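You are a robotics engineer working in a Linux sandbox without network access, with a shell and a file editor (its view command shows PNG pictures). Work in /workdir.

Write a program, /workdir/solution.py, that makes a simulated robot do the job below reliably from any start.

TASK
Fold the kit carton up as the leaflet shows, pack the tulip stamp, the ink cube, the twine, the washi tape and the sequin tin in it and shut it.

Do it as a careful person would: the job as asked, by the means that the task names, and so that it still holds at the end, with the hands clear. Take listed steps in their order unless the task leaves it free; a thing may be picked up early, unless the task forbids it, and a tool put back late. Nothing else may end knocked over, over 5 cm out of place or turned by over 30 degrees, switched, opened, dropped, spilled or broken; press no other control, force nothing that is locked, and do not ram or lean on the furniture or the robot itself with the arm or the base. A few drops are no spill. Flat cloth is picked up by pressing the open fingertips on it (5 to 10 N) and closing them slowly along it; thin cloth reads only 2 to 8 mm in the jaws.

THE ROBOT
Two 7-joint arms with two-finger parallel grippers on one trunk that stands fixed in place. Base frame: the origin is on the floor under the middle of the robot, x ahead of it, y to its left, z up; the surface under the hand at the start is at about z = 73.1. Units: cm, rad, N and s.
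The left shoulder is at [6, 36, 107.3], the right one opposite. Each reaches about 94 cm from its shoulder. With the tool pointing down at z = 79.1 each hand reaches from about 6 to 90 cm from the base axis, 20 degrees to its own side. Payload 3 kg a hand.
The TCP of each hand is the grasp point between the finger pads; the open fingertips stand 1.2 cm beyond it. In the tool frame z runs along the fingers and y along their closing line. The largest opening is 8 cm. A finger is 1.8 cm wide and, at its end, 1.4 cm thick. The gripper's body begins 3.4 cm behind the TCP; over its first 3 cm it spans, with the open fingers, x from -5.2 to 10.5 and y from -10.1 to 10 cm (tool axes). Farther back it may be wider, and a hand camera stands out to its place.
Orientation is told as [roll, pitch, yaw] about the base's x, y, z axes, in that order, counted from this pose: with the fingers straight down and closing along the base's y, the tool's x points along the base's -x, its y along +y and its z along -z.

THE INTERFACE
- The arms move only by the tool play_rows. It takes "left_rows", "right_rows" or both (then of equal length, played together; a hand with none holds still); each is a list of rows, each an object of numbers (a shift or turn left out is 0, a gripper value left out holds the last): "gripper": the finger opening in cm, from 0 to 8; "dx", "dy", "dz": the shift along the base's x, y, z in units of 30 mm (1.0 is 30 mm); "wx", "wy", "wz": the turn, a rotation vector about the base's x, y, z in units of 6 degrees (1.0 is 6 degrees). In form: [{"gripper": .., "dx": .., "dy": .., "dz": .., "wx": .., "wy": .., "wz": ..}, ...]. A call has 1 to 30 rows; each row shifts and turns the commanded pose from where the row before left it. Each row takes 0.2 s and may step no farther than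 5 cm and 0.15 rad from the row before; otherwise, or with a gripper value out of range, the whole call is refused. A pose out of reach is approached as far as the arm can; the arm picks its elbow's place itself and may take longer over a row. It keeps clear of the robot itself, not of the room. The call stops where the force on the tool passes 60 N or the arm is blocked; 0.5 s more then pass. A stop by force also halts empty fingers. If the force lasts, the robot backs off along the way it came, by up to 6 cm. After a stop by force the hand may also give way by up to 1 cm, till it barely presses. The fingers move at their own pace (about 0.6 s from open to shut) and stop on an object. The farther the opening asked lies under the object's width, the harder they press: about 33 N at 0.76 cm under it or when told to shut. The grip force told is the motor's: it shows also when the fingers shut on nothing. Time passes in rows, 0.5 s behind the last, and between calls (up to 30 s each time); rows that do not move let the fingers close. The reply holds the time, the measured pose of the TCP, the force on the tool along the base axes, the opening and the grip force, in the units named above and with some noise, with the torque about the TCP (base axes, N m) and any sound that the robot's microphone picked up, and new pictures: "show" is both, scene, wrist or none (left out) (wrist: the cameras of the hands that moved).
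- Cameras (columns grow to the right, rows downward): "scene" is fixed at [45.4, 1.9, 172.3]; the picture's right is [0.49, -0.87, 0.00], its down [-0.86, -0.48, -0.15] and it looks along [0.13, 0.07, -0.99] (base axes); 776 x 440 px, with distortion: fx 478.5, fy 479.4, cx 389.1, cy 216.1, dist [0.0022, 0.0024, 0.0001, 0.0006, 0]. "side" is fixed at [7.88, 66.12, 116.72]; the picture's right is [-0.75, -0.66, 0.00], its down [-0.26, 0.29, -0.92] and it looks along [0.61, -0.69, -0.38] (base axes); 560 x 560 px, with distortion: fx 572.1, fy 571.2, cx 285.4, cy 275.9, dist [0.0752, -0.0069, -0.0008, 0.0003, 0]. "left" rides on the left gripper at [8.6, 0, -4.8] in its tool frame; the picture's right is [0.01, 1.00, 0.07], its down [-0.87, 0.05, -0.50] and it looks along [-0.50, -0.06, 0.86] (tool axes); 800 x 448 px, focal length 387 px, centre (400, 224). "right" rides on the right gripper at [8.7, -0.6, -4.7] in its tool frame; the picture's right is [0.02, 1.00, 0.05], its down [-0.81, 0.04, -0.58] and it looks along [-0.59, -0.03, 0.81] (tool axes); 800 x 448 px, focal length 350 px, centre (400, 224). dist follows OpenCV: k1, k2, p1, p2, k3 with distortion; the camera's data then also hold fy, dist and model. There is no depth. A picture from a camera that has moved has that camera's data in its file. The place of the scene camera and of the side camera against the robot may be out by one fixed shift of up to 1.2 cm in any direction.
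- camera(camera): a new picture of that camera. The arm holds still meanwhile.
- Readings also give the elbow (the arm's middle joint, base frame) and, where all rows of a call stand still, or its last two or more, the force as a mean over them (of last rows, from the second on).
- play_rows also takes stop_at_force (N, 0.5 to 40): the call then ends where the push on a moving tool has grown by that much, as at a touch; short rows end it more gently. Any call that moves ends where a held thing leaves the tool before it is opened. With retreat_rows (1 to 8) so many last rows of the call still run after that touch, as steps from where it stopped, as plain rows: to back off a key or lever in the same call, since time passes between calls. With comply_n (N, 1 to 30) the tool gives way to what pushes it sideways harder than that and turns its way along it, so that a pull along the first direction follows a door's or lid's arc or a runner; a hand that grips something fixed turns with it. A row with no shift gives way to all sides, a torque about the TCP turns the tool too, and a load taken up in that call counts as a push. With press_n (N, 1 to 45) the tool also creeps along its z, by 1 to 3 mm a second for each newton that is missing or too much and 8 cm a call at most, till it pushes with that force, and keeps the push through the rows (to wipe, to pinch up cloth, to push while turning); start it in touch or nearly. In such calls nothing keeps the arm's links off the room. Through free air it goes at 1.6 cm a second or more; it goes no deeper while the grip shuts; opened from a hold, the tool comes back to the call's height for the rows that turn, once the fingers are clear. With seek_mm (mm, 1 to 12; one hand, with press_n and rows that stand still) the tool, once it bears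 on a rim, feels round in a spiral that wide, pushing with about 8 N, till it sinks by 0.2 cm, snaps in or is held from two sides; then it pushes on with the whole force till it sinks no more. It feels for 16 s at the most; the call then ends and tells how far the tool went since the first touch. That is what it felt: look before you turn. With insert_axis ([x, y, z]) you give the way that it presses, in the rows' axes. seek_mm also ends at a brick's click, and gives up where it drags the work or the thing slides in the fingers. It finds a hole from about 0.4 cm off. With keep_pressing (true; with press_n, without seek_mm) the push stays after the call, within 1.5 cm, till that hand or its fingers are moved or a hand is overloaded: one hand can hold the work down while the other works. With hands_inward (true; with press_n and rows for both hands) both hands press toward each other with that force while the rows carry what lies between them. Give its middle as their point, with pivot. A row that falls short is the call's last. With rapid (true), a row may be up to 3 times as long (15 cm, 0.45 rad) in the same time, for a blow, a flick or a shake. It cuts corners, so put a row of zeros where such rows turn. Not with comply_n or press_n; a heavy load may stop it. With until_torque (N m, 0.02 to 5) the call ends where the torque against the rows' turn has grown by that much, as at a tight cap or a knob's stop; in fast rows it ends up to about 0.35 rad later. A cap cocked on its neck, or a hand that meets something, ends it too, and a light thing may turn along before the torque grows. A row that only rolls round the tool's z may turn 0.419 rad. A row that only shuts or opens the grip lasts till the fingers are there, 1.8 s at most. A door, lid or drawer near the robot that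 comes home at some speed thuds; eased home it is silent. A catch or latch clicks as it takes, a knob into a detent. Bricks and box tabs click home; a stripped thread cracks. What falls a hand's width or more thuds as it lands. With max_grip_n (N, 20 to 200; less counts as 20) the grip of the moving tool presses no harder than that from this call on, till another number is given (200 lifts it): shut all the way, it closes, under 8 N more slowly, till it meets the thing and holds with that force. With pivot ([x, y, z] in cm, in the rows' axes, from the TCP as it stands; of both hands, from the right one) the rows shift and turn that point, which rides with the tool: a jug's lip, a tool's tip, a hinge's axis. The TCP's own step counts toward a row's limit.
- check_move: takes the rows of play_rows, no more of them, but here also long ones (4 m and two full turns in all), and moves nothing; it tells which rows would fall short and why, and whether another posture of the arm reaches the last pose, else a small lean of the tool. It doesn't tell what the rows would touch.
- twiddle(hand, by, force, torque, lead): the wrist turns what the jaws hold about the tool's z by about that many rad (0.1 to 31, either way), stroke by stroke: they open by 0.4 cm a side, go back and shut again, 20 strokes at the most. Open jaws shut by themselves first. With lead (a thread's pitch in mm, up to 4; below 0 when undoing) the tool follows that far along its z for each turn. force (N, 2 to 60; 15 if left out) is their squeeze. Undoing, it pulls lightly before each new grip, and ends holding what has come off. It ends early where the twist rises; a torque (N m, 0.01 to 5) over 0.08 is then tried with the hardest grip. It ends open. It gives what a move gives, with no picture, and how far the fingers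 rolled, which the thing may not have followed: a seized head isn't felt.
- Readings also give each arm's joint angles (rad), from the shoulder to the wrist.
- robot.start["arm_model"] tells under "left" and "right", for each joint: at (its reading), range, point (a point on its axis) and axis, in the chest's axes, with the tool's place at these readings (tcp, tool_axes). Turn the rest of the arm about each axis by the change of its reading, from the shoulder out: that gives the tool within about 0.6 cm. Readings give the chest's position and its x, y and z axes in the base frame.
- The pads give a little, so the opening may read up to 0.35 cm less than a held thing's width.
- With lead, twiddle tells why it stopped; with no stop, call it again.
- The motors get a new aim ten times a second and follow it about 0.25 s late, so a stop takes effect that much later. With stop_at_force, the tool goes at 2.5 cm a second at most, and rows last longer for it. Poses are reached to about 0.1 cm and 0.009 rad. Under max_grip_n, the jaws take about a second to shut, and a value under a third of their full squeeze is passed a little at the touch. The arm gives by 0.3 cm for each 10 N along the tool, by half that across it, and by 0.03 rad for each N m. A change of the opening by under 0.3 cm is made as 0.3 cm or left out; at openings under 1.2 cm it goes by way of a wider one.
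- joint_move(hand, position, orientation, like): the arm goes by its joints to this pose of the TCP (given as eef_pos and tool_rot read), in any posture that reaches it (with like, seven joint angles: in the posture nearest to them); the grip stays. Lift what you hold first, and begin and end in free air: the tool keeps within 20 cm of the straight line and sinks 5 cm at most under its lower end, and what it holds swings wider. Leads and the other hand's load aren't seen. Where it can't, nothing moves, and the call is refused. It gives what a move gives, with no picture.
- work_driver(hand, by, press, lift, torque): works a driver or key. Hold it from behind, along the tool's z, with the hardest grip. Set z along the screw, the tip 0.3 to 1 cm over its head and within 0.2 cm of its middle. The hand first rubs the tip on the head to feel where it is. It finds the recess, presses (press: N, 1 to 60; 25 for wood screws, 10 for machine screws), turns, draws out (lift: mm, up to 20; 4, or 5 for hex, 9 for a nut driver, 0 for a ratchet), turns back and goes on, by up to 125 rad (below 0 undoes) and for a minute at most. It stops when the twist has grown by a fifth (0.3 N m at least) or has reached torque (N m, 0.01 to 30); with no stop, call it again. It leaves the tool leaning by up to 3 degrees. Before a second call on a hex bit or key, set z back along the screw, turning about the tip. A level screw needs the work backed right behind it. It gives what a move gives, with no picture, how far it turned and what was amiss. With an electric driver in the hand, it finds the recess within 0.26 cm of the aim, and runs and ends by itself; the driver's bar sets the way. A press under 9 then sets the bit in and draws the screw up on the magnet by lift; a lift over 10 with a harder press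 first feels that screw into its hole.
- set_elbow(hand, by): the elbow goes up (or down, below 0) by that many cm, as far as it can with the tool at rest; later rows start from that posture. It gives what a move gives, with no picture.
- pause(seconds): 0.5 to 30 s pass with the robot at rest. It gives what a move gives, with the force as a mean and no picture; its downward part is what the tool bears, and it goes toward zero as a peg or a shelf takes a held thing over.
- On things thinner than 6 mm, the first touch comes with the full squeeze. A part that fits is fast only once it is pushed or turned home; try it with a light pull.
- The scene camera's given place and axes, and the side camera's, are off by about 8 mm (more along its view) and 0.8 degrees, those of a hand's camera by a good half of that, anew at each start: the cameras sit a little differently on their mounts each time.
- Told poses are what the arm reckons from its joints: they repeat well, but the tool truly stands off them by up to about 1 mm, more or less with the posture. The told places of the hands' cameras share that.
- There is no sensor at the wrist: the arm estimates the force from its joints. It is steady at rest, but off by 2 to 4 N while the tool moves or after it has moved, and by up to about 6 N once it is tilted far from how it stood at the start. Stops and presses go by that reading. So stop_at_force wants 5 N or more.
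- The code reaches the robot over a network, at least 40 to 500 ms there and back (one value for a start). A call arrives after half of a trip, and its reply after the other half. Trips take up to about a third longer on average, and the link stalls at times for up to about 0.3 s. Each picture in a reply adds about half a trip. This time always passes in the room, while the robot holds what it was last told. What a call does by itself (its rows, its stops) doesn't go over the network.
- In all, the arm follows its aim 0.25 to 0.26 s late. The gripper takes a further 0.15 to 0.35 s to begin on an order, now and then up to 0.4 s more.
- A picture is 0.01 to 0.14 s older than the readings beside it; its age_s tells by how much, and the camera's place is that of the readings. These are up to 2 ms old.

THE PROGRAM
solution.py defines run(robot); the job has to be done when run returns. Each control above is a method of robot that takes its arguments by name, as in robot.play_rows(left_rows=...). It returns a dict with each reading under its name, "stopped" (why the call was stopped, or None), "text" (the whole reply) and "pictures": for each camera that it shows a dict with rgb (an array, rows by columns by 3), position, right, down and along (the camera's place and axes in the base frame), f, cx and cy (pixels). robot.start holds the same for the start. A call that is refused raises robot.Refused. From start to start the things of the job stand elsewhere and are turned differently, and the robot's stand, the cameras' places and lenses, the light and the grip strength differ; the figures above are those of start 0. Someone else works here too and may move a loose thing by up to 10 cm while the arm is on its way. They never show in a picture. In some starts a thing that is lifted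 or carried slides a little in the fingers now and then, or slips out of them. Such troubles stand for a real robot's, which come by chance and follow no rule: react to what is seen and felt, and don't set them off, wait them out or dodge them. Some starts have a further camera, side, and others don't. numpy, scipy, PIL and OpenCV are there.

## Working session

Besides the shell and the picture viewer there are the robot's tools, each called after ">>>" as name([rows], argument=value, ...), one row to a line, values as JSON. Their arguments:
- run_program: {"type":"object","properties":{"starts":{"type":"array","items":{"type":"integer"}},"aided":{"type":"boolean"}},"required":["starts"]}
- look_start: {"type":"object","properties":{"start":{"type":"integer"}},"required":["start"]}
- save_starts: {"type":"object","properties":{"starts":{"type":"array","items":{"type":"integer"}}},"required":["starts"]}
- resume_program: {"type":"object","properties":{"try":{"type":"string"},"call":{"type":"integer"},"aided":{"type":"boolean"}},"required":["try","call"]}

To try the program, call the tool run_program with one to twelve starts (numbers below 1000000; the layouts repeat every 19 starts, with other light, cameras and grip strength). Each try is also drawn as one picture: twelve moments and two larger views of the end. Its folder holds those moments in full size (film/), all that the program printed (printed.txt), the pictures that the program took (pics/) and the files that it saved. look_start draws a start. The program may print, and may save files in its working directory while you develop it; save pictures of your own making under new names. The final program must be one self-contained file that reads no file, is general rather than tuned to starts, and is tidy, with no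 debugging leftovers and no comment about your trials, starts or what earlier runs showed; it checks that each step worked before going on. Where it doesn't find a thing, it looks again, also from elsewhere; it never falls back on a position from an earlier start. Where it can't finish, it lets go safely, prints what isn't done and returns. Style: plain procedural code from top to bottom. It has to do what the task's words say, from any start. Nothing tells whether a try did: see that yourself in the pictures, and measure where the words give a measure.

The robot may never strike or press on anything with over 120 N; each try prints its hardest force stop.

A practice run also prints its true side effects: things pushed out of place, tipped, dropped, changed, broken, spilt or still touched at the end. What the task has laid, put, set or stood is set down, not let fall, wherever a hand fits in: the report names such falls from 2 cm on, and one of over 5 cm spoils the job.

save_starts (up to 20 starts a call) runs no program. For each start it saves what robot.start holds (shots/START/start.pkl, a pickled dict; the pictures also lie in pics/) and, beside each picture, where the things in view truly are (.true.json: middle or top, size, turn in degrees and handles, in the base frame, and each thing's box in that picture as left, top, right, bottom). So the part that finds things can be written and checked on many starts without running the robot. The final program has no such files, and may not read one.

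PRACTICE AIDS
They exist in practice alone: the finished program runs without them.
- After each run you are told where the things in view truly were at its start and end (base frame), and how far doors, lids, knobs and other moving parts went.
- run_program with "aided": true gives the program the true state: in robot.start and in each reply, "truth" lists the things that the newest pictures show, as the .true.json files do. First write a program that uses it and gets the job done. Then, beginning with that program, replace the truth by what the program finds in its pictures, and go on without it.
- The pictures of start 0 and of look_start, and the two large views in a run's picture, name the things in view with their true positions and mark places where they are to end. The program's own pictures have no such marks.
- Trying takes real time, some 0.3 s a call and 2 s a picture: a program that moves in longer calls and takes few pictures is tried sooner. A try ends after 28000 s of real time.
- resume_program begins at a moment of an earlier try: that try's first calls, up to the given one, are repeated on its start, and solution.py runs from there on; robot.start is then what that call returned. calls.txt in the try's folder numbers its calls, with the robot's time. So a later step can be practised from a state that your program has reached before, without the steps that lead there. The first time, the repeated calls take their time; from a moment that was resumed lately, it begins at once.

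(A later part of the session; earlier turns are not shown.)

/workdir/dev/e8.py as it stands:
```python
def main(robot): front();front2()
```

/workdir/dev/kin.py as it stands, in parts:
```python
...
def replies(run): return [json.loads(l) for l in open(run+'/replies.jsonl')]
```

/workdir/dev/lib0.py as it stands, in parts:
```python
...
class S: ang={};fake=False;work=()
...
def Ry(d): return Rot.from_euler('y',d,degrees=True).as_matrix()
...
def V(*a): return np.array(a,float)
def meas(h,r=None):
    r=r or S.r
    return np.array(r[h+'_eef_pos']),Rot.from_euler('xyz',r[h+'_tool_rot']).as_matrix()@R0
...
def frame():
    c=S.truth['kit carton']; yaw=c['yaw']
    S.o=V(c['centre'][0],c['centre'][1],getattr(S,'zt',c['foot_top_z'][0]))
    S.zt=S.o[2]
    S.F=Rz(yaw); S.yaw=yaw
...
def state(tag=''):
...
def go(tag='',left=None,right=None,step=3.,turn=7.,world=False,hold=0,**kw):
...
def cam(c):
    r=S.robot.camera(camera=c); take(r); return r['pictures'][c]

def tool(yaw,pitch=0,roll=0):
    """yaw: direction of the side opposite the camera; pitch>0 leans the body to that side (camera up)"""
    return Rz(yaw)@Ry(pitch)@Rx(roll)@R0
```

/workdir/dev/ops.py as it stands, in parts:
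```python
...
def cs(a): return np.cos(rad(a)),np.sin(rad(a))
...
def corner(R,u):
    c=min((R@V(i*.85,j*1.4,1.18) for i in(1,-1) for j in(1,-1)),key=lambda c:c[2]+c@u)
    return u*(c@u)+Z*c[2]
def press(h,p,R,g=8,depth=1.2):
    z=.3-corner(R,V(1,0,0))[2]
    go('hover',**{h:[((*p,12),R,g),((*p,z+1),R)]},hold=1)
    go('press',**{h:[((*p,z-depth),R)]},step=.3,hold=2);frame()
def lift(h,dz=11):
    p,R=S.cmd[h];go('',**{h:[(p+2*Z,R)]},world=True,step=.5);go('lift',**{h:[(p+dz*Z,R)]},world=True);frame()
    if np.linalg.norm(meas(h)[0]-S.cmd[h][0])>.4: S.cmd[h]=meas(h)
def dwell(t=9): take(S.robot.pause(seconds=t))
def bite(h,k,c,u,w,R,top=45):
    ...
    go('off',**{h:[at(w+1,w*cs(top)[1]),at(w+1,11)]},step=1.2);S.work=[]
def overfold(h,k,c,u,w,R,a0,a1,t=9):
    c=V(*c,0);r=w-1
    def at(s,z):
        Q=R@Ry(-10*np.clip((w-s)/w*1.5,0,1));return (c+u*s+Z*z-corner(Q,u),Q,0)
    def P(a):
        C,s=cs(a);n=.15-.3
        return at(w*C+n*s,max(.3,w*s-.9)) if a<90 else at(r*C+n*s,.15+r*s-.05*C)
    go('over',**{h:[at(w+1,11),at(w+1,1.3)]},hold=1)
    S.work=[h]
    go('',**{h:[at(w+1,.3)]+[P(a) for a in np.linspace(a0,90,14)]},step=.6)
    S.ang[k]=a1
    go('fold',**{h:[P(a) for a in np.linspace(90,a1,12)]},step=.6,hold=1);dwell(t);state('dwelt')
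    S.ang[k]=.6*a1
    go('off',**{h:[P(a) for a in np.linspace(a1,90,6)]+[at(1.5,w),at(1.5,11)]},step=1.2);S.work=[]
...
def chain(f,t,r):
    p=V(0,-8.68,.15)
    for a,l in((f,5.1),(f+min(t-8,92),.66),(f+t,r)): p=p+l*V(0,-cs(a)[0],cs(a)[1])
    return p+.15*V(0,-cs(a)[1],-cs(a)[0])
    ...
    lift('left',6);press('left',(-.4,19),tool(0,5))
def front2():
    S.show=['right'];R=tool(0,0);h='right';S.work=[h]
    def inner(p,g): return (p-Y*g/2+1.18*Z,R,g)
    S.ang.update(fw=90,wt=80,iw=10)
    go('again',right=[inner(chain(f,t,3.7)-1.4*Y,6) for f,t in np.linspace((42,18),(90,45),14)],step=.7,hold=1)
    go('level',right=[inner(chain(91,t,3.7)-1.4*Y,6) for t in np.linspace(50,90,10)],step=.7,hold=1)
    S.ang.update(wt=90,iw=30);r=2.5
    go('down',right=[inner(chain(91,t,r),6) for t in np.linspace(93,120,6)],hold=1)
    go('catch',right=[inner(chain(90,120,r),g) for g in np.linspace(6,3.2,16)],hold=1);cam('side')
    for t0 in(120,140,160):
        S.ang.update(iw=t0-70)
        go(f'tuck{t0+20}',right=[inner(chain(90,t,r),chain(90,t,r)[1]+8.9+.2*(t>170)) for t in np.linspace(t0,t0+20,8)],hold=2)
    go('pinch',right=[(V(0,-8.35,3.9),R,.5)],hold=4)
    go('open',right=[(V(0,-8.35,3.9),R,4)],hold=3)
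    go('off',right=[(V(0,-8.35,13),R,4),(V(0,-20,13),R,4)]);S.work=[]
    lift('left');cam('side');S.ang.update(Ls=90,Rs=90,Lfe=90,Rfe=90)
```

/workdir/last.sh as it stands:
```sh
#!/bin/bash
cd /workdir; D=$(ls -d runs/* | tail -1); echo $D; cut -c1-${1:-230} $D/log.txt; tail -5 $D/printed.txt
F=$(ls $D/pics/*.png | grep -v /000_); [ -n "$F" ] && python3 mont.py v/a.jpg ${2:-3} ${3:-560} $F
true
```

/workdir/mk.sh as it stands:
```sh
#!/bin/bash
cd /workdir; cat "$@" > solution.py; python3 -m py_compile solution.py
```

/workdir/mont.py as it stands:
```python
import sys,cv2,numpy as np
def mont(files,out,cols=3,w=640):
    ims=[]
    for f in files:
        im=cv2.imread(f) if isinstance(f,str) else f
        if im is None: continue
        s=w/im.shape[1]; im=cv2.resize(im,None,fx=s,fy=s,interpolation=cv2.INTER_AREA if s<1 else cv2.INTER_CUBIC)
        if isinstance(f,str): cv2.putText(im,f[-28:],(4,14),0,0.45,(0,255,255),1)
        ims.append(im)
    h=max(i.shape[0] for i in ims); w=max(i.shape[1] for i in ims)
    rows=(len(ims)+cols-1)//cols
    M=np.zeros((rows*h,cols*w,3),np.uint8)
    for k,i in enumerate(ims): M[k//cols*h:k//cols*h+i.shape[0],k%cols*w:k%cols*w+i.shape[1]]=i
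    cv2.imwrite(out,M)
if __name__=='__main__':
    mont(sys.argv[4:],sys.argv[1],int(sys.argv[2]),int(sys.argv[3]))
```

```bash
cd /workdir && python3 - <<'E'
s=open('dev/ops.py').read()
a=s.index('def front2')
s=s[:a]+'''def front2():
    S.show=['right'];R=tool(0,0);h='right';S.work=[h]
    def inner(p,g): return (p-Y*g/2+1.18*Z,R,g)
    S.ang.update(fw=90,wt=80,iw=10)
    go('again',right=[inner(chain(f,t,4.)-1.4*Y,6) for f,t in np.linspace((42,18),(90,45),14)],step=.7,hold=1)
    go('level',right=[inner(chain(91,t,4.)-1.4*Y,6) for t in np.linspace(50,93,10)],step=.7,hold=1)
    go('ease',right=[inner(chain(91,t,4.)-1.4*Y,6) for t in np.linspace(90,62,6)],step=.7,hold=1)
    go('level',right=[inner(chain(91,t,4.)-1.4*Y,6) for t in np.linspace(62,90,6)],step=.7,hold=1)
    S.ang.update(wt=90,iw=30)
    go('down',right=[inner(chain(91,t,r),6) for t,r in np.linspace((93,2.7),(125,3.4),8)],hold=1)
    def P(t,r,out=.1): return inner(chain(90,t,r),chain(90,t,r)[1]+8.83+out)
    go('catch',right=[inner(chain(90,125,3.4),g) for g in np.linspace(6,4,6)],hold=1)
    S.ang.update(iw=60)
    go('tuck',right=[P(t,r,.3) for t,r in np.linspace((125,3.4),(155,4.4),14)],hold=2)
    go('tuck2',right=[P(t,r) for t,r in np.linspace((155,4.4),(180,4.1),10)],hold=2)
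    go('pinch',right=[(V(0,-8.35,2.35),R,0)],hold=4)
    go('open',right=[(V(0,-8.35,2.5),R,4)],hold=3)
    go('off',right=[(V(0,-8.35,13),R,4),(V(0,-20,13),R,4)]);S.work=[]
    lift('left');cam('side');S.ang.update(Ls=90,Rs=90,Lfe=90,Rfe=90,iw=90)
'''
open('dev/ops.py','w').write(s)
E
./mk.sh dev/lib0.py dev/ops.py dev/e8.py
```

```text
(no output)
```

>>> resume_program(try="027_start32", call=67, aided=true)

```text
start 32: the program ran to its end; ended at 371 s after 33 calls; force stops 1, the hardest at 69 N; side effects: kit box lid is still touched; picture: runs/029_start32/film.png
truly, at the start (base frame, cm): kit carton middle [57.2, -1.3, 73.4], turned -9.0 degrees; tulip stamp middle [81.4, 0.3, 74.3], turned 153.0 degrees; kit carton inside top [57.3, -1.1, 73.6], turned -9.0 degrees; ink cube middle [78.8, 13.1, 74.2], turned -39.0 degrees; twine middle [71.6, -18.4, 74.3], turned -81.0 degrees; washi tape middle [80.9, -32.5, 74.1], turned 16.0 degrees; sequin tin middle [77.4, -5.0, 74.2], turned -159.0 degrees; model window wall middle [62.9, -45.0, 79.6], turned -15.0 degrees; model tulip middle [51.6, -47.4, 76.9], turned -105.0 degrees; kit carton back wall middle [58.9, 9.8, 73.4], turned to -0.0 degrees (shut 90.0, open 0.0); kit carton inner wall middle [54.7, -18.0, 73.4], turned to 0.0 degrees (shut 90.0, open 0.0); kit carton lid middle [60.6, 20.4, 73.4], turned to 0.0 degrees (shut 90.0, open 0.0); kit carton wall top middle [55.1, -15.2, 73.4], turned to -0.0 degrees (shut 90.0, open 0.0); kit carton left lid wing middle [51.0, 22.2, 73.4], turned to 0.0 degrees (shut 90.0, open 0.0); kit carton left back ear middle [48.4, 11.4, 73.4], turned to 0.0 degrees (shut 90.0, open 0.0); kit carton right lid wing middle [70.2, 19.3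, 73.4], turned to 0.0 degrees (shut 90.0, open 0.0)
truly, at the end (base frame, cm): kit carton middle [57.1, -6.6, 73.5], turned -9.0 degrees; tulip stamp middle [81.4, 0.3, 74.3], turned 153.0 degrees; kit carton inside top [57.1, -6.4, 73.7], turned -9.0 degrees; ink cube middle [78.8, 13.1, 74.2], turned -39.0 degrees; twine middle [71.7, -18.4, 74.3], turned -81.0 degrees; washi tape middle [80.9, -32.5, 74.1], turned 16.0 degrees; sequin tin middle [77.4, -5.0, 74.2], turned -159.0 degrees; kit carton lid middle [60.7, 15.1, 73.5], turned to 2.4 degrees (shut 90.0, open 0.0); kit carton wall top middle [55.7, -14.9, 78.6], turned to 75.3 degrees (shut 90.0, open 0.0); kit carton inner wall middle [55.8, -14.5, 76.2], turned to 103.6 degrees (shut 90.0, open 0.0); kit carton left lid wing middle [51.2, 17.0, 73.5], turned to 0.2 degrees (shut 90.0, open 0.0); kit carton front wall middle [55.7, -15.2, 76.0], turned to 89.7 degrees (shut 90.0, open 0.0); kit carton lid flap middle [62.3, 25.2, 73.6], turned to 1.3 degrees (shut 90.0, open 0.0); kit carton right lid wing middle [70.3, 13.8, 73.5], turned to 0.2 degrees (shut 90.0, open 0.0); kit carton left front ear middle [50.5, -14.0, 76.1], turned to 89.6 degrees (shut 90.0, open 0.0); kit carton right front ear middle [60.9, -15.7, 76.1], turned to 89.6 degrees (shut 90.0, open 0.0)
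truly, parts that move: kit carton back wall turns from 90 (shut) to 0 (open) degrees: -0 at the start, -0.3 to 0.4 on the way, -0.1 at the end; kit carton inner wall turns from 90 (shut) to 0 (open) degrees: 0 at the start, 0 to 109.1 on the way, 103.6 at the end; kit carton lid turns from 90 (shut) to 0 (open) degrees: 0 at the start, 0 to 2.5 on the way, 2.4 at the end; kit carton wall top turns from 90 (shut) to 0 (open) degrees: -0 at the start, -0 to 92.6 on the way, 75.3 at the end; kit carton left lid wing turns from 90 (shut) to 0 (open) degrees: 0 at the start, 0 to 0.2 on the way, 0.2 at the end; kit carton left back ear turns from 90 (shut) to 0 (open) degrees: 0 at the start, 0 to 89.7 on the way, 89.6 at the end; kit carton right lid wing turns from 90 (shut) to 0 (open) degrees: 0 at the start, 0 to 0.2 on the way, 0.2 at the end; kit carton lid flap turns from 90 (shut) to 0 (open) degrees: 0 at the start, 0 to 1.3 on the way, 1.3 at the end
```

```bash
cd /workdir && ./last.sh 260 | tail -16
```

```text
rest t323 n16 R[-0.1,-20.98,13.24] F[0,2,0] g6.01 C[0.2,0.1,0.1] y0 t0 Ls=81 Rs=83 Lbe=90 Rbe=90 wt=21 iw=5
lift t326 n18 R[-0.05,-20.95,13.2] F[0,1,0] g6.01 C[-0.2,0.1,0.1] y0 t0 Ls=81 Rs=83 Lbe=90 Rbe=90 fw=51 wt=21 iw=5
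hover t330 n19 R[0.15,-21.03,13.21] F[1,0,0] g6.01 C[0.0,0.0,0.1] y0 t0 Lbe=90 Rbe=90 wt=21 iw=5
press t333 n20 R[0.09,-21.03,13.25] F[1,0,0] g6.01 C[0.2,-0.1,0.1] y0 t0 Lbe=90 Rbe=90 wt=21 iw=5
again t342 n22 R[-0.05,-10.01,9.98] F[-1,-2,1] g5.98 C[0.0,0.0,0.2] y0 t0 Lfe=94 Rfe=93 fw=91 wt=34 iw=9
level t345 n23 R[-0.02,-8.39,6.81] F[-4,-5,10] g5.94 C[0.1,0.0,0.1] y0 t0 Lfe=106 Rfe=107 fw=92 wt=55 iw=35
ease t347 n24 R[-0.09,-9.03,8.85] F[-1,-1,0] g6.01 C[0.1,0.0,0.1] y0 t0 Lfe=93 Rfe=93 fw=90 wt=41 iw=23
level t350 n25 R[-0.07,-8.32,6.87] F[-2,-3,6] g5.98 C[0.1,0.0,0.1] y0 t0 Lfe=98 Rfe=98 fw=91 wt=59 iw=32
down t352 n26 R[0.03,-8.09,4.86] F[2,-1,4] g6.01 C[0.1,0.0,0.1] y0 t0 Lfe=94 Rfe=94 fw=91 wt=62 iw=63
catch t355 n27 R[0.01,-7.13,4.78] F[1,-1,3] g3.99 C[0.1,0.0,0.1] y0 t0 Lfe=93 Rfe=93 fw=90 wt=67 iw=59
tuck t359 n28 R[-0.07,-7.56,2.64] F[1,2,3] g3.19 C[0.1,0.0,0.1] y0 t0 Lfe=90 Rfe=90 fw=89 wt=93 iw=61
tuck2~ t362 n29 R[-0.08,-8.37,2.61] F[0,1,1] g0.92 C[0.1,0.0,0.2] y0 t0 Lfe=90 Rfe=90 fw=90 wt=71 iw=109 STOP:stopped in row 12 (right hand): the held thing left the tool; the commanded pose
tuck2 t364 n30 R[-0.03,-8.36,2.61] F[-4,0,8] g0.92 C[0.2,0.0,0.1] y0 t0 Lfe=90 Rfe=90 fw=90 wt=71 iw=109
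pinch t366 n31 R[-0.02,-8.34,2.58] F[-2,-2,7] g0.92 C[0.2,0.0,0.1] y0 t0 Lfe=90 Rfe=90 fw=90 wt=71 iw=109
open t367 n32 R[-0.0,-8.3,2.45] F[1,0,0] g4.01 C[0.2,0.0,0.1] y0 t0 Lfe=90 Rfe=90 fw=90 wt=70 iw=109
off t370 n33 R[-0.36,-11.93,12.13] F[-2,2,0] g5.4 C[0.0,-5.3,0.3] y0 t0 Lfe=90 Rfe=90 fw=90 wt=75 iw=104 lid=2 fl=1 STOP:stopped in row 7 (right hand): the force on the tool passed its limit at 69 N (t
```

```bash
cd /workdir && python3 - <<'E'
import json
R=[json.loads(l) for l in open('runs/029_start32/replies.jsonl')]
for r in R[-6:]:
  print({k:v for k,v in r.items() if k in('time','left_eef_pos','right_eef_pos','left_contact_force','right_contact_force','stopped') or 'sound' in k or 'heard' in k})
print(R[-1].keys())
E
ls runs/029_start32/film; python3 mont.py v/a.jpg 2 776 runs/029_start32/film/1[01]* $(ls runs/029_start32/pics/*side.png | tail -1)
```

```text
{'stopped': None, 'time': 358.9, 'left_eef_pos': [60.48, 17.46, 74.81], 'left_contact_force': [-6.4, 1.8, 28.7], 'right_eef_pos': [56.65, -8.86, 75.94], 'right_contact_force': [0.9, 1.8, 3.2]}
{'stopped': 'stopped in row 12 (right hand): the held thing left the tool; the commanded pose is now the measured one', 'time': 362.5, 'left_eef_pos': [60.51, 17.44, 74.86], 'left_contact_force': [-1.4, -0.4, 3.4], 'right_eef_pos': [56.51, -9.65, 75.91], 'right_contact_force': [0.4, 0.8, 1.2]}
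{'stopped': None, 'time': 363.7, 'left_eef_pos': [60.59, 17.44, 74.79], 'left_contact_force': [-7.2, 2.7, 32.5], 'right_eef_pos': [56.56, -9.65, 75.91], 'right_contact_force': [-3.6, 0.1, 8.2]}
{'stopped': None, 'time': 365.7, 'left_eef_pos': [60.61, 17.44, 74.79], 'left_contact_force': [-7.6, 3.0, 32.7], 'right_eef_pos': [56.58, -9.63, 75.88], 'right_contact_force': [-2.1, -1.6, 7.3]}
{'stopped': None, 'time': 367.4, 'left_eef_pos': [60.63, 17.44, 74.79], 'left_contact_force': [-7.6, 3.0, 32.8], 'right_eef_pos': [56.6, -9.6, 75.75], 'right_contact_force': [0.8, -0.5, -0.2]}
{'stopped': 'stopped in row 7 (right hand): the force on the tool passed its limit at 69 N (the readings are from after the stop); the commanded pose is now the measured one', 'time': 369.8, 'left_eef_pos': [60.42, 15.67, 75.03], 'left_contact_force': [-1.6, -0.9, 1.1], 'right_eef_pos': [55.68, -13.13, 85.43], 'right_contact_force': [-1.3, 2.4, -0.2]}
dict_keys(['n', 'stopped', 'time', 'left_eef_pos', 'left_tool_rot', 'left_contact_force', 'left_moment', 'left_finger_gap', 'left_grasp_force', 'left_joint angles', 'left_elbow', 'right_eef_pos', 'right_tool_rot', 'right_contact_force', 'right_moment', 'right_finger_gap', 'right_grasp_force', 'right_joint angles', 'right_elbow', "right joints allow a turn about the tool's z of", 'chest position', 'chest axes', 'stops so far', 'stopped in row 7 (right hand)', 'truth'])
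00_262s.png
01_278s.png
02_278s.png
03_295s.png
04_295s.png
05_317s.png
06_317s.png
07_340s.png
08_340s.png
09_359s.png
10_359s.png
11_371s.png
```

View /workdir/v/a.jpg

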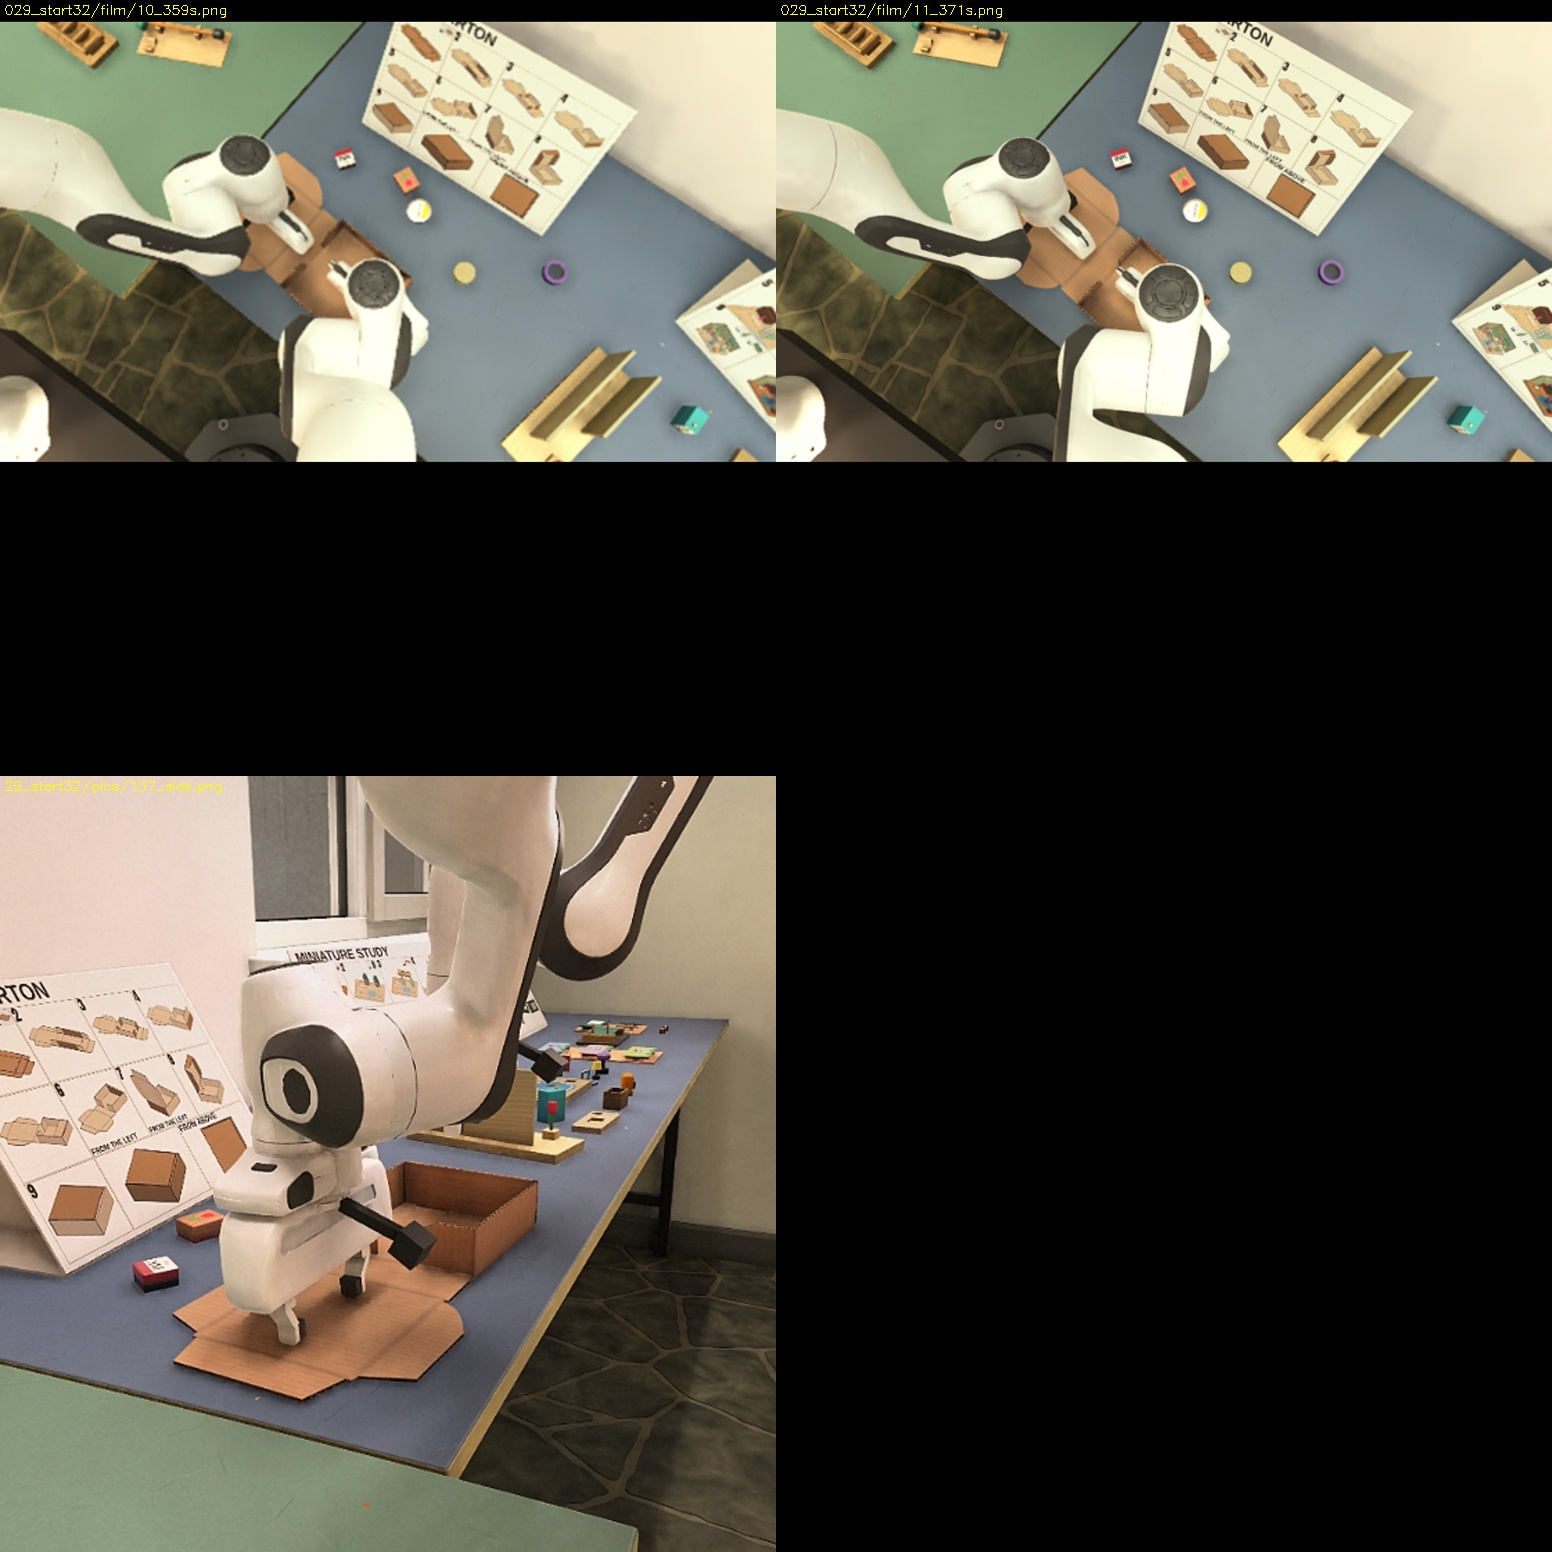

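```bash
cd /workdir && tail -6 runs/029_start32/calls.txt; cat > dev/e8.py <<'E'
def main(robot):
    p,R=meas('right');cam('right')
    for z in(1,2,3,5,7):
        go(f'z{z}',right=[(p+z*Z,R)],world=True)
        if z in(2,5): cam('right')
    cam('side')
E
./mk.sh dev/lib0.py dev/ops.py dev/e8.py
```

```text
95 362.5 s play_rows
96 363.7 s play_rows
97 365.7 s play_rows
98 367.4 s play_rows
99 369.8 s play_rows
100 370.2 s camera
```

>>> resume_program(try="029_start32", call=98, aided=true)

```text
start 32: the program ran to its end; ended at 376 s after 9 calls; force stops 0; side effects: kit box inner is still touched; kit box back is still touched; kit box lid is still touched; picture: runs/030_start32/film.png
truly, at the start (base frame, cm): kit carton middle [57.2, -1.3, 73.4], turned -9.0 degrees; tulip stamp middle [81.4, 0.3, 74.3], turned 153.0 degrees; kit carton inside top [57.3, -1.1, 73.6], turned -9.0 degrees; ink cube middle [78.8, 13.1, 74.2], turned -39.0 degrees; twine middle [71.6, -18.4, 74.3], turned -81.0 degrees; washi tape middle [80.9, -32.5, 74.1], turned 16.0 degrees; sequin tin middle [77.4, -5.0, 74.2], turned -159.0 degrees; model window wall middle [62.9, -45.0, 79.6], turned -15.0 degrees; model tulip middle [51.6, -47.4, 76.9], turned -105.0 degrees; kit carton back wall middle [58.9, 9.8, 73.4], turned to -0.0 degrees (shut 90.0, open 0.0); kit carton inner wall middle [54.7, -18.0, 73.4], turned to 0.0 degrees (shut 90.0, open 0.0); kit carton lid middle [60.6, 20.4, 73.4], turned to 0.0 degrees (shut 90.0, open 0.0); kit carton wall top middle [55.1, -15.2, 73.4], turned to -0.0 degrees (shut 90.0, open 0.0); kit carton left lid wing middle [51.0, 22.2, 73.4], turned to 0.0 degrees (shut 90.0, open 0.0); kit carton left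 back ear middle [48.4, 11.4, 73.4], turned to 0.0 degrees (shut 90.0, open 0.0); kit carton right lid wing middle [70.2, 19.3, 73.4], turned to 0.0 degrees (shut 90.0, open 0.0)
truly, at the end (base frame, cm): kit carton middle [58.2, -0.8, 78.0], turned -9.0 degrees; tulip stamp middle [81.4, 0.3, 74.3], turned 153.0 degrees; kit carton inside top [58.2, -0.6, 78.0], turned -9.0 degrees; ink cube middle [78.8, 13.1, 74.2], turned -39.0 degrees; twine middle [71.7, -18.4, 74.3], turned -81.0 degrees; washi tape middle [80.9, -32.5, 74.1], turned 16.0 degrees; sequin tin middle [77.4, -5.0, 74.2], turned -159.0 degrees; kit carton front wall middle [57.0, -7.9, 83.4], turned to 89.9 degrees (shut 90.0, open 0.0); kit carton inner wall middle [57.1, -7.3, 83.4], turned to 109.6 degrees (shut 90.0, open 0.0); kit carton lid middle [61.5, 20.1, 73.4], turned to 17.5 degrees (shut 90.0, open 0.0); kit carton wall top middle [57.2, -6.7, 85.7], turned to 70.5 degrees (shut 90.0, open 0.0); kit carton left front ear middle [51.9, -6.8, 83.2], turned to 89.6 degrees (shut 90.0, open 0.0); kit carton back wall middle [59.8, 9.7, 74.2], turned to 2.6 degrees (shut 90.0, open 0.0); kit carton left lid wing middle [51.9, 22.0, 73.4], turned to 0.1 degrees (shut 90.0, open 0.0); kit carton right lid wing middle [71.1, 18.9, 73.4], turned to 0.1 degrees (shut 90.0, open 0.0); kit carton left back ear middle [54.3, 8.7, 77.5], turned to 89.2 degrees (shut 90.0, open 0.0)
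truly, parts that move: kit carton back wall turns from 90 (shut) to 0 (open) degrees: -0 at the start, -0.3 to 4.9 on the way, 2.6 at the end; kit carton inner wall turns from 90 (shut) to 0 (open) degrees: 0 at the start, 0 to 109.6 on the way, 109.6 at the end; kit carton lid turns from 90 (shut) to 0 (open) degrees: 0 at the start, 0 to 17.9 on the way, 17.5 at the end; kit carton wall top turns from 90 (shut) to 0 (open) degrees: -0 at the start, -0 to 92.6 on the way, 70.5 at the end; kit carton left lid wing turns from 90 (shut) to 0 (open) degrees: 0 at the start, 0 to 0.1 on the way, 0.1 at the end; kit carton left back ear turns from 90 (shut) to 0 (open) degrees: 0 at the start, 0 to 89.7 on the way, 89.2 at the end; kit carton right lid wing turns from 90 (shut) to 0 (open) degrees: 0 at the start, 0 to 0.1 on the way, 0.1 at the end; kit carton lid flap turns from 90 (shut) to 0 (open) degrees: 0 at the start, 0 to 0 on the way, 0 at the end
```

```bash
cd /workdir && ./last.sh 260 2 700| tail -16
```

```text
runs/030_start32
z1 t369 n3 L[-0.47,18.99,1.5] F[-8,1,33] g7.98 R[-0.23,-8.35,3.46] F[1,1,-2] g4.03 C[0.0,0.0,0.8] y0 t4 Lfe=90 Rfe=90 fw=88 wt=67 iw=94 bw=2 lid=2
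z2 t370 n4 L[-0.46,18.98,1.5] F[-8,2,33] g7.98 R[-0.26,-8.34,4.47] F[0,3,-1] g4.05 C[-0.0,0.1,1.5] y0 t7 Lfe=90 Rfe=90 fw=88 wt=67 iw=95 bw=3 lid=4
z3 t372 n6 L[-0.46,18.98,1.5] F[-8,2,32] g7.98 R[-0.22,-8.32,5.46] F[0,3,0] g4.05 C[-0.0,0.1,2.1] y0 t10 Lfe=90 Rfe=90 fw=89 wt=68 iw=96 bw=4 lid=6
z5 t374 n7 L[-0.46,18.98,1.5] F[-8,1,33] g7.98 R[-0.25,-8.28,7.41] F[0,3,-2] g4.07 C[0.0,0.4,3.4] y0 t16 Lfe=90 Rfe=90 fw=89 wt=71 iw=102 bw=5 lid=11
z7 t375 n9 L[-0.43,18.85,1.52] F[-7,-1,31] g7.98 R[-0.3,-7.94,9.23] F[2,15,-8] g4.2 C[0.0,0.6,4.6] y0 t20 Lfe=90 Rfe=90 fw=90 wt=69 iw=109 bw=2 lid=18
```

View /workdir/v/a.jpg

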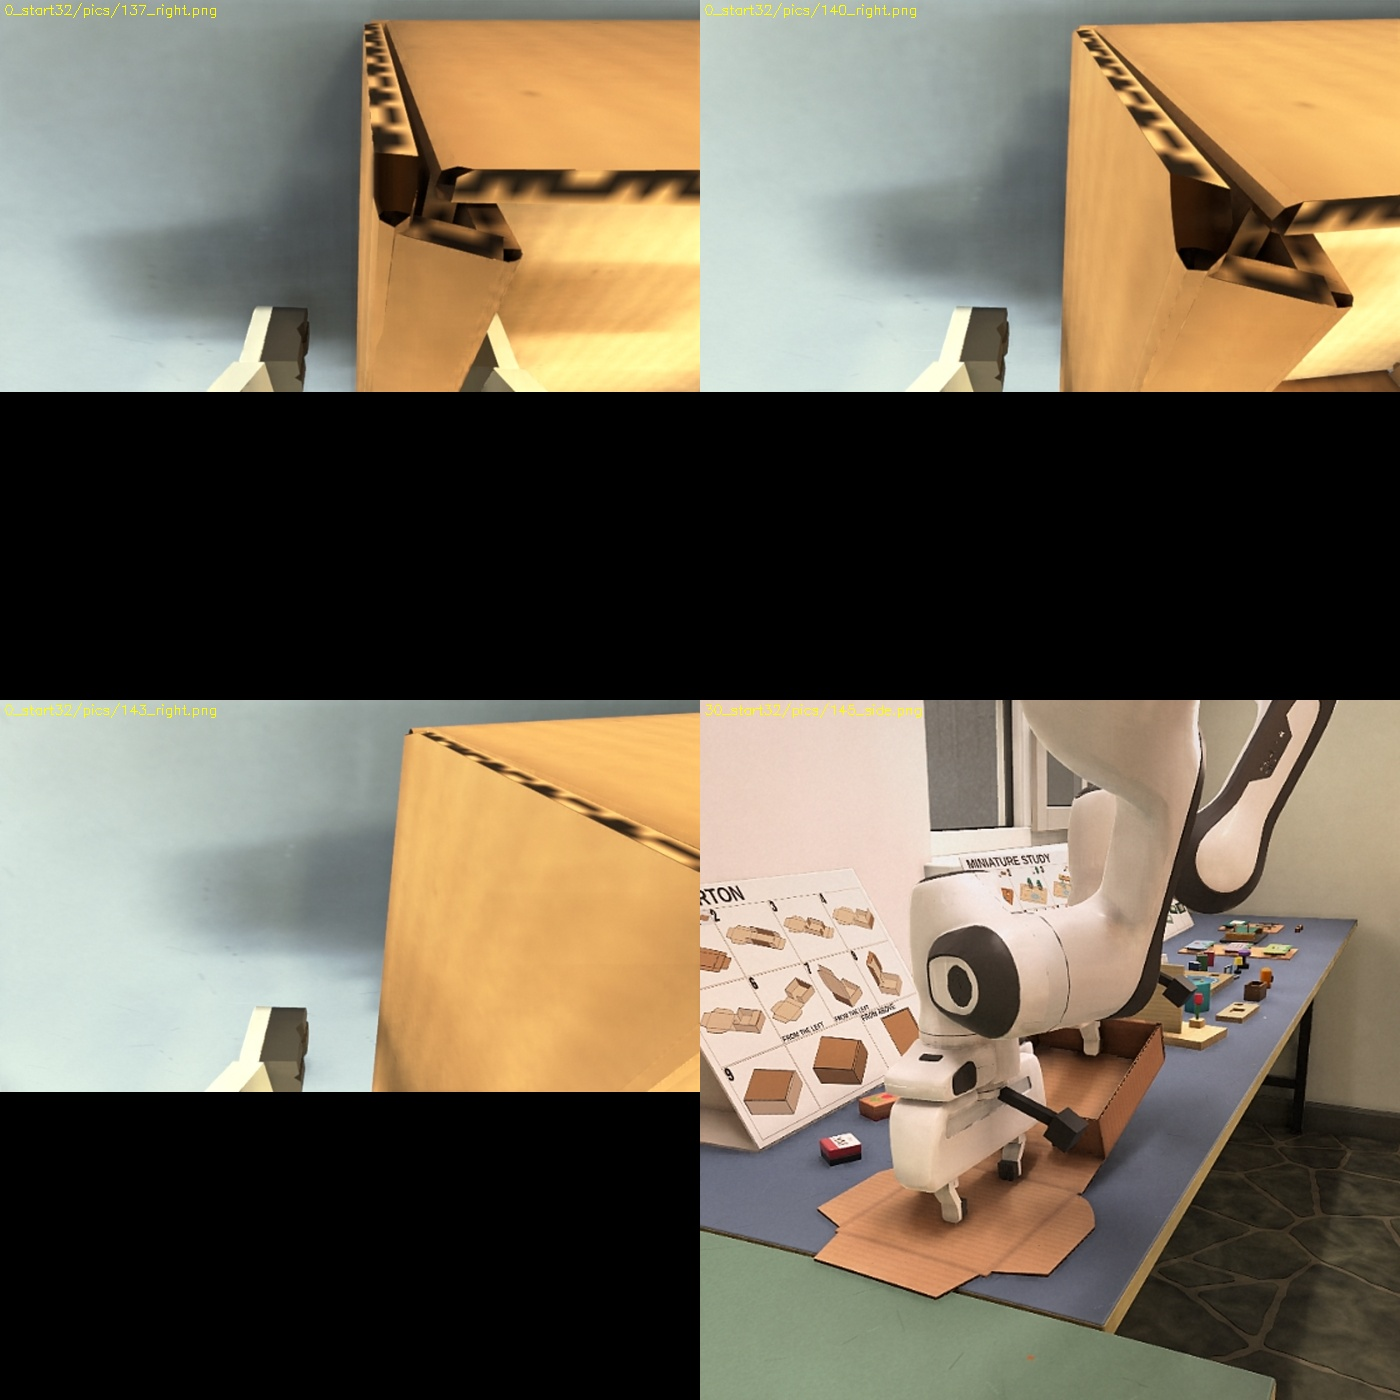

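```bash
cd /workdir && cat > dev/e8.py <<'E'
def main(robot):
    p,R=meas('right');S.show=['right']
    for z in(.3,.6,.9,1.2):
        go(f'z{z}',right=[(p-z*Z,R)],world=True,hold=2)
    cam('right')
    go('g1.05',right=[(p-z*Z,R,1.05)],world=True,hold=4)
    go('g0',right=[(p-z*Z,R,0)],world=True,hold=4)
    go('g8',right=[(p-z*Z,R,8)],world=True,hold=4)
    cam('right')
    go('up',right=[(p+1*Z,R,8)],world=True,hold=10,step=.5)
    go('up',right=[(p+10*Z,R,8)],world=True,hold=10)
    cam('right');lift('left');cam('side')
E
./mk.sh dev/lib0.py dev/ops.py dev/e8.py
```

```text
(no output)
```

>>> resume_program(try="029_start32", call=97, aided=true)

```text
start 32: the program ran to its end; ended at 395 s after 15 calls; force stops 0; side effects: none; picture: runs/031_start32/film.png
truly, at the start (base frame, cm): kit carton middle [57.2, -1.3, 73.4], turned -9.0 degrees; tulip stamp middle [81.4, 0.3, 74.3], turned 153.0 degrees; kit carton inside top [57.3, -1.1, 73.6], turned -9.0 degrees; ink cube middle [78.8, 13.1, 74.2], turned -39.0 degrees; twine middle [71.6, -18.4, 74.3], turned -81.0 degrees; washi tape middle [80.9, -32.5, 74.1], turned 16.0 degrees; sequin tin middle [77.4, -5.0, 74.2], turned -159.0 degrees; model window wall middle [62.9, -45.0, 79.6], turned -15.0 degrees; model tulip middle [51.6, -47.4, 76.9], turned -105.0 degrees; kit carton back wall middle [58.9, 9.8, 73.4], turned to -0.0 degrees (shut 90.0, open 0.0); kit carton inner wall middle [54.7, -18.0, 73.4], turned to 0.0 degrees (shut 90.0, open 0.0); kit carton lid middle [60.6, 20.4, 73.4], turned to 0.0 degrees (shut 90.0, open 0.0); kit carton wall top middle [55.1, -15.2, 73.4], turned to -0.0 degrees (shut 90.0, open 0.0); kit carton left lid wing middle [51.0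, 22.2, 73.4], turned to 0.0 degrees (shut 90.0, open 0.0); kit carton left back ear middle [48.4, 11.4, 73.4], turned to 0.0 degrees (shut 90.0, open 0.0); kit carton right lid wing middle [70.2, 19.3, 73.4], turned to 0.0 degrees (shut 90.0, open 0.0)
truly, at the end (base frame, cm): kit carton middle [57.9, -1.3, 73.4], turned -9.0 degrees; tulip stamp middle [81.4, 0.3, 74.3], turned 153.0 degrees; kit carton inside top [57.9, -1.2, 73.6], turned -9.0 degrees; ink cube middle [78.8, 13.1, 74.2], turned -39.0 degrees; twine middle [71.7, -18.4, 74.3], turned -81.0 degrees; washi tape middle [80.9, -32.5, 74.1], turned 16.0 degrees; sequin tin middle [77.4, -5.0, 74.2], turned -159.0 degrees; kit carton wall top middle [56.7, -9.6, 78.6], turned to 82.4 degrees (shut 90.0, open 0.0); kit carton inner wall middle [56.7, -9.2, 76.1], turned to 96.7 degrees (shut 90.0, open 0.0); kit carton front wall middle [56.6, -9.9, 76.0], turned to 89.5 degrees (shut 90.0, open 0.0); kit carton lid middle [61.2, 20.3, 73.4], turned to 0.0 degrees (shut 90.0, open 0.0); kit carton back wall middle [59.6, 9.8, 73.4], turned to -0.0 degrees (shut 90.0, open 0.0); kit carton left back ear middle [53.9, 7.7, 76.0], turned to 89.6 degrees (shut 90.0, open 0.0); kit carton left lid wing middle [51.7, 22.1, 73.4], turned to 0.1 degrees (shut 90.0, open 0.0); kit carton right back ear middle [64.4, 6.1, 76.0], turned to 90.2 degrees (shut 90.0, open 0.0); kit carton right side middle [66.0, -2.6, 76.0], turned to 89.3 degrees (shut 90.0, open 0.0)
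truly, parts that move: kit carton back wall turns from 90 (shut) to 0 (open) degrees: -0 at the start, -0.3 to 0.4 on the way, -0 at the end; kit carton inner wall turns from 90 (shut) to 0 (open) degrees: 0 at the start, 0 to 109.1 on the way, 96.7 at the end; kit carton lid turns from 90 (shut) to 0 (open) degrees: 0 at the start, 0 to 0.3 on the way, 0 at the end; kit carton wall top turns from 90 (shut) to 0 (open) degrees: -0 at the start, -0 to 92.6 on the way, 82.4 at the end; kit carton left lid wing turns from 90 (shut) to 0 (open) degrees: 0 at the start, 0 to 0.1 on the way, 0.1 at the end; kit carton left back ear turns from 90 (shut) to 0 (open) degrees: 0 at the start, 0 to 89.7 on the way, 89.6 at the end; kit carton right lid wing turns from 90 (shut) to 0 (open) degrees: 0 at the start, 0 to 0.1 on the way, 0.1 at the end; kit carton lid flap turns from 90 (shut) to 0 (open) degrees: 0 at the start, 0 to 0 on the way, 0 at the end
```

```bash
cd /workdir && ./last.sh 260 2 500| tail -16
```

```text
runs/031_start32
z0.3 t367 n2 R[-0.19,-8.34,2.59] F[-6,-4,15] g0.92 C[0.0,0.0,0.1] y0 t0 Lfe=90 Rfe=90 fw=90 wt=71 iw=109
z0.6 t369 n3 R[-0.18,-8.34,2.58] F[-6,-4,19] g0.92 C[0.0,0.0,0.1] y0 t0 Lfe=90 Rfe=90 fw=90 wt=71 iw=109
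z0.9 t370 n4 R[-0.17,-8.33,2.58] F[-8,-5,25] g0.92 C[0.0,0.0,0.1] y0 t0 Lfe=90 Rfe=90 fw=90 wt=72 iw=109
z1.2 t372 n5 R[-0.17,-8.33,2.57] F[-11,-8,34] g0.92 C[0.0,0.0,0.1] y0 t0 Lfe=90 Rfe=90 fw=90 wt=72 iw=108
g1.05 t376 n7 R[-0.12,-8.34,2.59] F[2,2,-1] g1.05 C[0.0,0.0,0.2] y0 t0 Lfe=90 Rfe=90 fw=90 wt=74 iw=105
g0 t378 n8 R[-0.16,-8.38,2.5] F[0,-1,0] g0.92 C[0.0,0.0,0.1] y0 t0 Lfe=90 Rfe=90 fw=90 wt=75 iw=105
g8 t381 n9 R[-0.11,-8.33,2.56] F[-1,0,-1] g8.0 C[0.0,0.0,0.1] y0 t0 Lfe=90 Rfe=90 fw=90 wt=74 iw=104
up t385 n11 R[-0.27,-8.35,3.34] F[-1,1,-1] g8.0 C[0.0,0.0,0.1] y0 t0 Lfe=90 Rfe=90 fw=90 wt=82 iw=97 |heard: click,click
up t390 n12 R[-0.12,-8.35,12.34] F[-1,1,1] g8.0 C[0.0,0.0,0.1] y0 t0 Lfe=90 Rfe=90 fw=90 wt=82 iw=97
lift t394 n15 R[-0.04,-8.36,12.28] F[-1,1,0] g8.0 C[-0.2,0.1,0.1] y0 t0 Lfe=90 Rfe=90 Lbe=90 fw=90 wt=82 iw=97
```

```bash
cd /workdir && python3 - <<'E'
s=open('dev/ops.py').read()
s=s.replace("def overfold(h,k,c,u,w,R,a0,a1,t=9):","def overfold(h,k,c,u,w,R,a0,a1,t=9,more=-10):").replace("R@Ry(-10*np.clip","R@Ry(more*np.clip")
s=s.replace("""    go('tuck2',right=[P(t,r) for t,r in np.linspace((155,4.4),(180,4.1),10)],hold=2)
    go('pinch',right=[(V(0,-8.35,2.35),R,0)],hold=4)
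    go('open',right=[(V(0,-8.35,2.5),R,4)],hold=3)
    go('off',right=[(V(0,-8.35,13),R,4),(V(0,-20,13),R,4)]);S.work=[]
""","""    go('tuck2',right=[(V(0,-8.87+g/2,z),R,g) for g,z in np.linspace((3,2.4),(1.02,1.9),8)],hold=2)
    go('seat',right=[(V(0,-8.35,1.4),R)],step=.3,hold=2)
    go('open',right=[(V(0,-8.35,2.6),R,8)],step=.3,hold=3)
    go('off',right=[(V(0,-8.35,13),R,8),(V(0,-15,13),R,8)]);S.work=[]
""")
s+='''
def lidparts(HR=tool(-90,35),wa=168,fa=168):
    S.show=['left']
    go('a',right=[((0,5,16),tool(-45,20),8),((0,10,16),HR,8)],left=[((-8,30,16),tool(45,10),0),((-14,34,16),tool(90,20),0)])
    press('right',(0,18),HR)
    for s in(-1,1):
        k='LR'[s>0]+'w'
        bite('left',k,(s*7.72,26),s*X,4.18,tool(90,15))
        overfold('left',k,(s*7.72,26),s*X,4.18,tool(90,20),17,wa,more=-10)
        go('',left=[((s*9,35,14),tool(90,20)),((12,35,14),tool(90,20))])
    bite('left','fl',(0,30.06),Y,4.19,tool(90,0))
    overfold('left','fl',(0,30.06),Y,4.19,tool(90,5),17,fa,more=-20)
    go('',left=[((0,36,14),tool(90,20))]);lift('right');go('',right=[((0,-8,14),HR)]);cam('side')
def lidpt(b,a,s,d=0,x=0):
    """point s along the lid, d toward its inner side"""
    return V(x,8.68,.15)+5.1*V(0,*cs(b))+s*V(0,*cs(a+b))+d*V(0,*cs(a+b+90))
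def back(HR=tool(-90,25)):
    S.show=['left','right']
    c=corner(HR,-Y)
    go('',right=[(V(0,-8.35,12)-c,HR,8),(V(0,-8.35,6.2)-c,HR)],hold=1)
    go('top',right=[(V(0,-8.35,4.6)-c,HR)],step=.3,hold=2);frame();S.work=['left','right']
    G=lambda b,g,d=3.6:(lidpt(b,0,12,d,-7.6),tool(90,35-b),g)
    go('over',left=[G(0,4,12),G(0,4)],hold=1)
    go('grip',left=[G(0,0)],hold=3)
    S.ang['bw']=55
    go('raise',left=[G(b,0) for b in np.linspace(0,55,20)],hold=1);dwell();state('dwelt')
    S.ang['bw']=33
    go('rest',left=[G(b,0) for b in np.linspace(55,33,8)]+[G(33,4)],hold=3)
    go('off',left=[G(33,4,10),((-7,38,22),tool(90,30),8)]);cam('side')
def push(b,a,l,s=14,d=0):
    R=tool(90,l);n=V(0,*cs(a+b+90));c=max((R@V(i*.85,0,1.18) for i in(1,-1)),key=lambda c:c@n)
    return (lidpt(b,a,s,-.15-d)-n*(c@n)-(R@V(0,0,1.18)-n*(R@V(0,0,1.18)@n)),R,8)
def shut():
    S.show=['left'];S.work=['left','right']
    go('under',left=[push(33,0,60,23,2),push(33,0,60,14,2)],hold=1)
    S.ang.update(bw=90,lid=10)
    go('up',left=[push(b,a,60) for b,a in np.linspace((33,0),(90,10),20)],hold=1)
    for a0,a1,l0,l1 in((10,30,60,55),(30,45,55,50),(45,60,50,45),(60,70,45,40),(70,80,40,35),(80,90,35,30),(90,92,30,30)):
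        S.ang['lid']=a1
        go(f'lid{a1}',left=[push(92,a-2,l) for a,l in np.linspace((a0,l0),(a1,l1),6)],hold=1)
        if a1==30:
            p,R=S.cmd['right'];go('away',right=[(p+Z,R),(p+S.F@V(0,-6,1),R)],world=True,step=1)
        if a1 in(45,70,92): cam('side')
    lift('left');dwell();state('end');cam('side')
'''
open('dev/ops.py','w').write(s)
E
cat > dev/e8.py <<'E'
def main(robot):
    S.ang.update({k:90 for k in 'Ls Rs Lfe Rfe Lbe Rbe fw wt iw'.split()})
    lidparts();back();shut()
E
./mk.sh dev/lib0.py dev/ops.py dev/e8.py; python3 dev/fake.py 13; tail -3 runs/031_start32/calls.txt
```

```text
over arms(0.3, 'l5', 'l5')
pre0.3 arms(-0.6, 'l5', 'l5')
b1 arms(-0.4, 'l5', 'l5')
b2 arms(-0.6, 'l5', 'l5')
off arms(1.1, 'cam', 'l5')
over arms(1.7, 'l5', 'l5')
fold arms(-2.8, 'l5', 'l5') card(-0.6, 'rtip', 'Lw')
off arms(-1.9, 'l5', 'l5') card(0.1, 'rbody', 'Lw')
over card(0.1, 'rbody', 'Lw')
pre0.3 card(0.1, 'rbody', 'Lw')
b1 arms(1.6, 'body2', 'cam') card(0.1, 'rbody', 'Lw')
b2 arms(1.3, 'body2', 'cam') card(0.1, 'rbody', 'Lw')
off card(0.1, 'rbody', 'Lw')
over card(0.1, 'rbody', 'Lw')
fold arms(0.5, 'body2', 'cam') card(-0.6, 'rtip', 'Rw')
off arms(0.5, 'body2', 'cam') card(0.1, 'rbody', 'Lw')
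over card(0.1, 'rbody', 'Lw')
pre0.3 arms(1.6, 'cam', 'cam') card(0.1, 'rbody', 'Lw')
b1 arms(0.0, 'cam', 'cam') card(0.1, 'rbody', 'Lw')
b2 arms(-0.4, 'cam', 'cam') card(0.1, 'rbody', 'Lw')
off card(0.1, 'rbody', 'Lw')
over card(0.1, 'rbody', 'Lw')
fold arms(-7.1, 'l5', 'l5') card(0.1, 'rbody', 'Lw')
off arms(-6.9, 'l5', 'l5') card(0.1, 'rbody', 'Lw')
lift card(0.1, 'rbody', 'Lw')
top card(-0.2, 'rtip', 'fw')
raise lim(0.0, 'l7')
rest lim(0.13, 'l7')
lid80 arms(1.1, 'cam', 'cam')
lid90 arms(-0.8, 'rod', 'cam')
lid92 arms(-0.8, 'rod', 'cam')
lift arms(-0.3, 'cam', 'cam')
110 392.2 s play_rows
111 393.8 s play_rows
112 394.3 s camera
```

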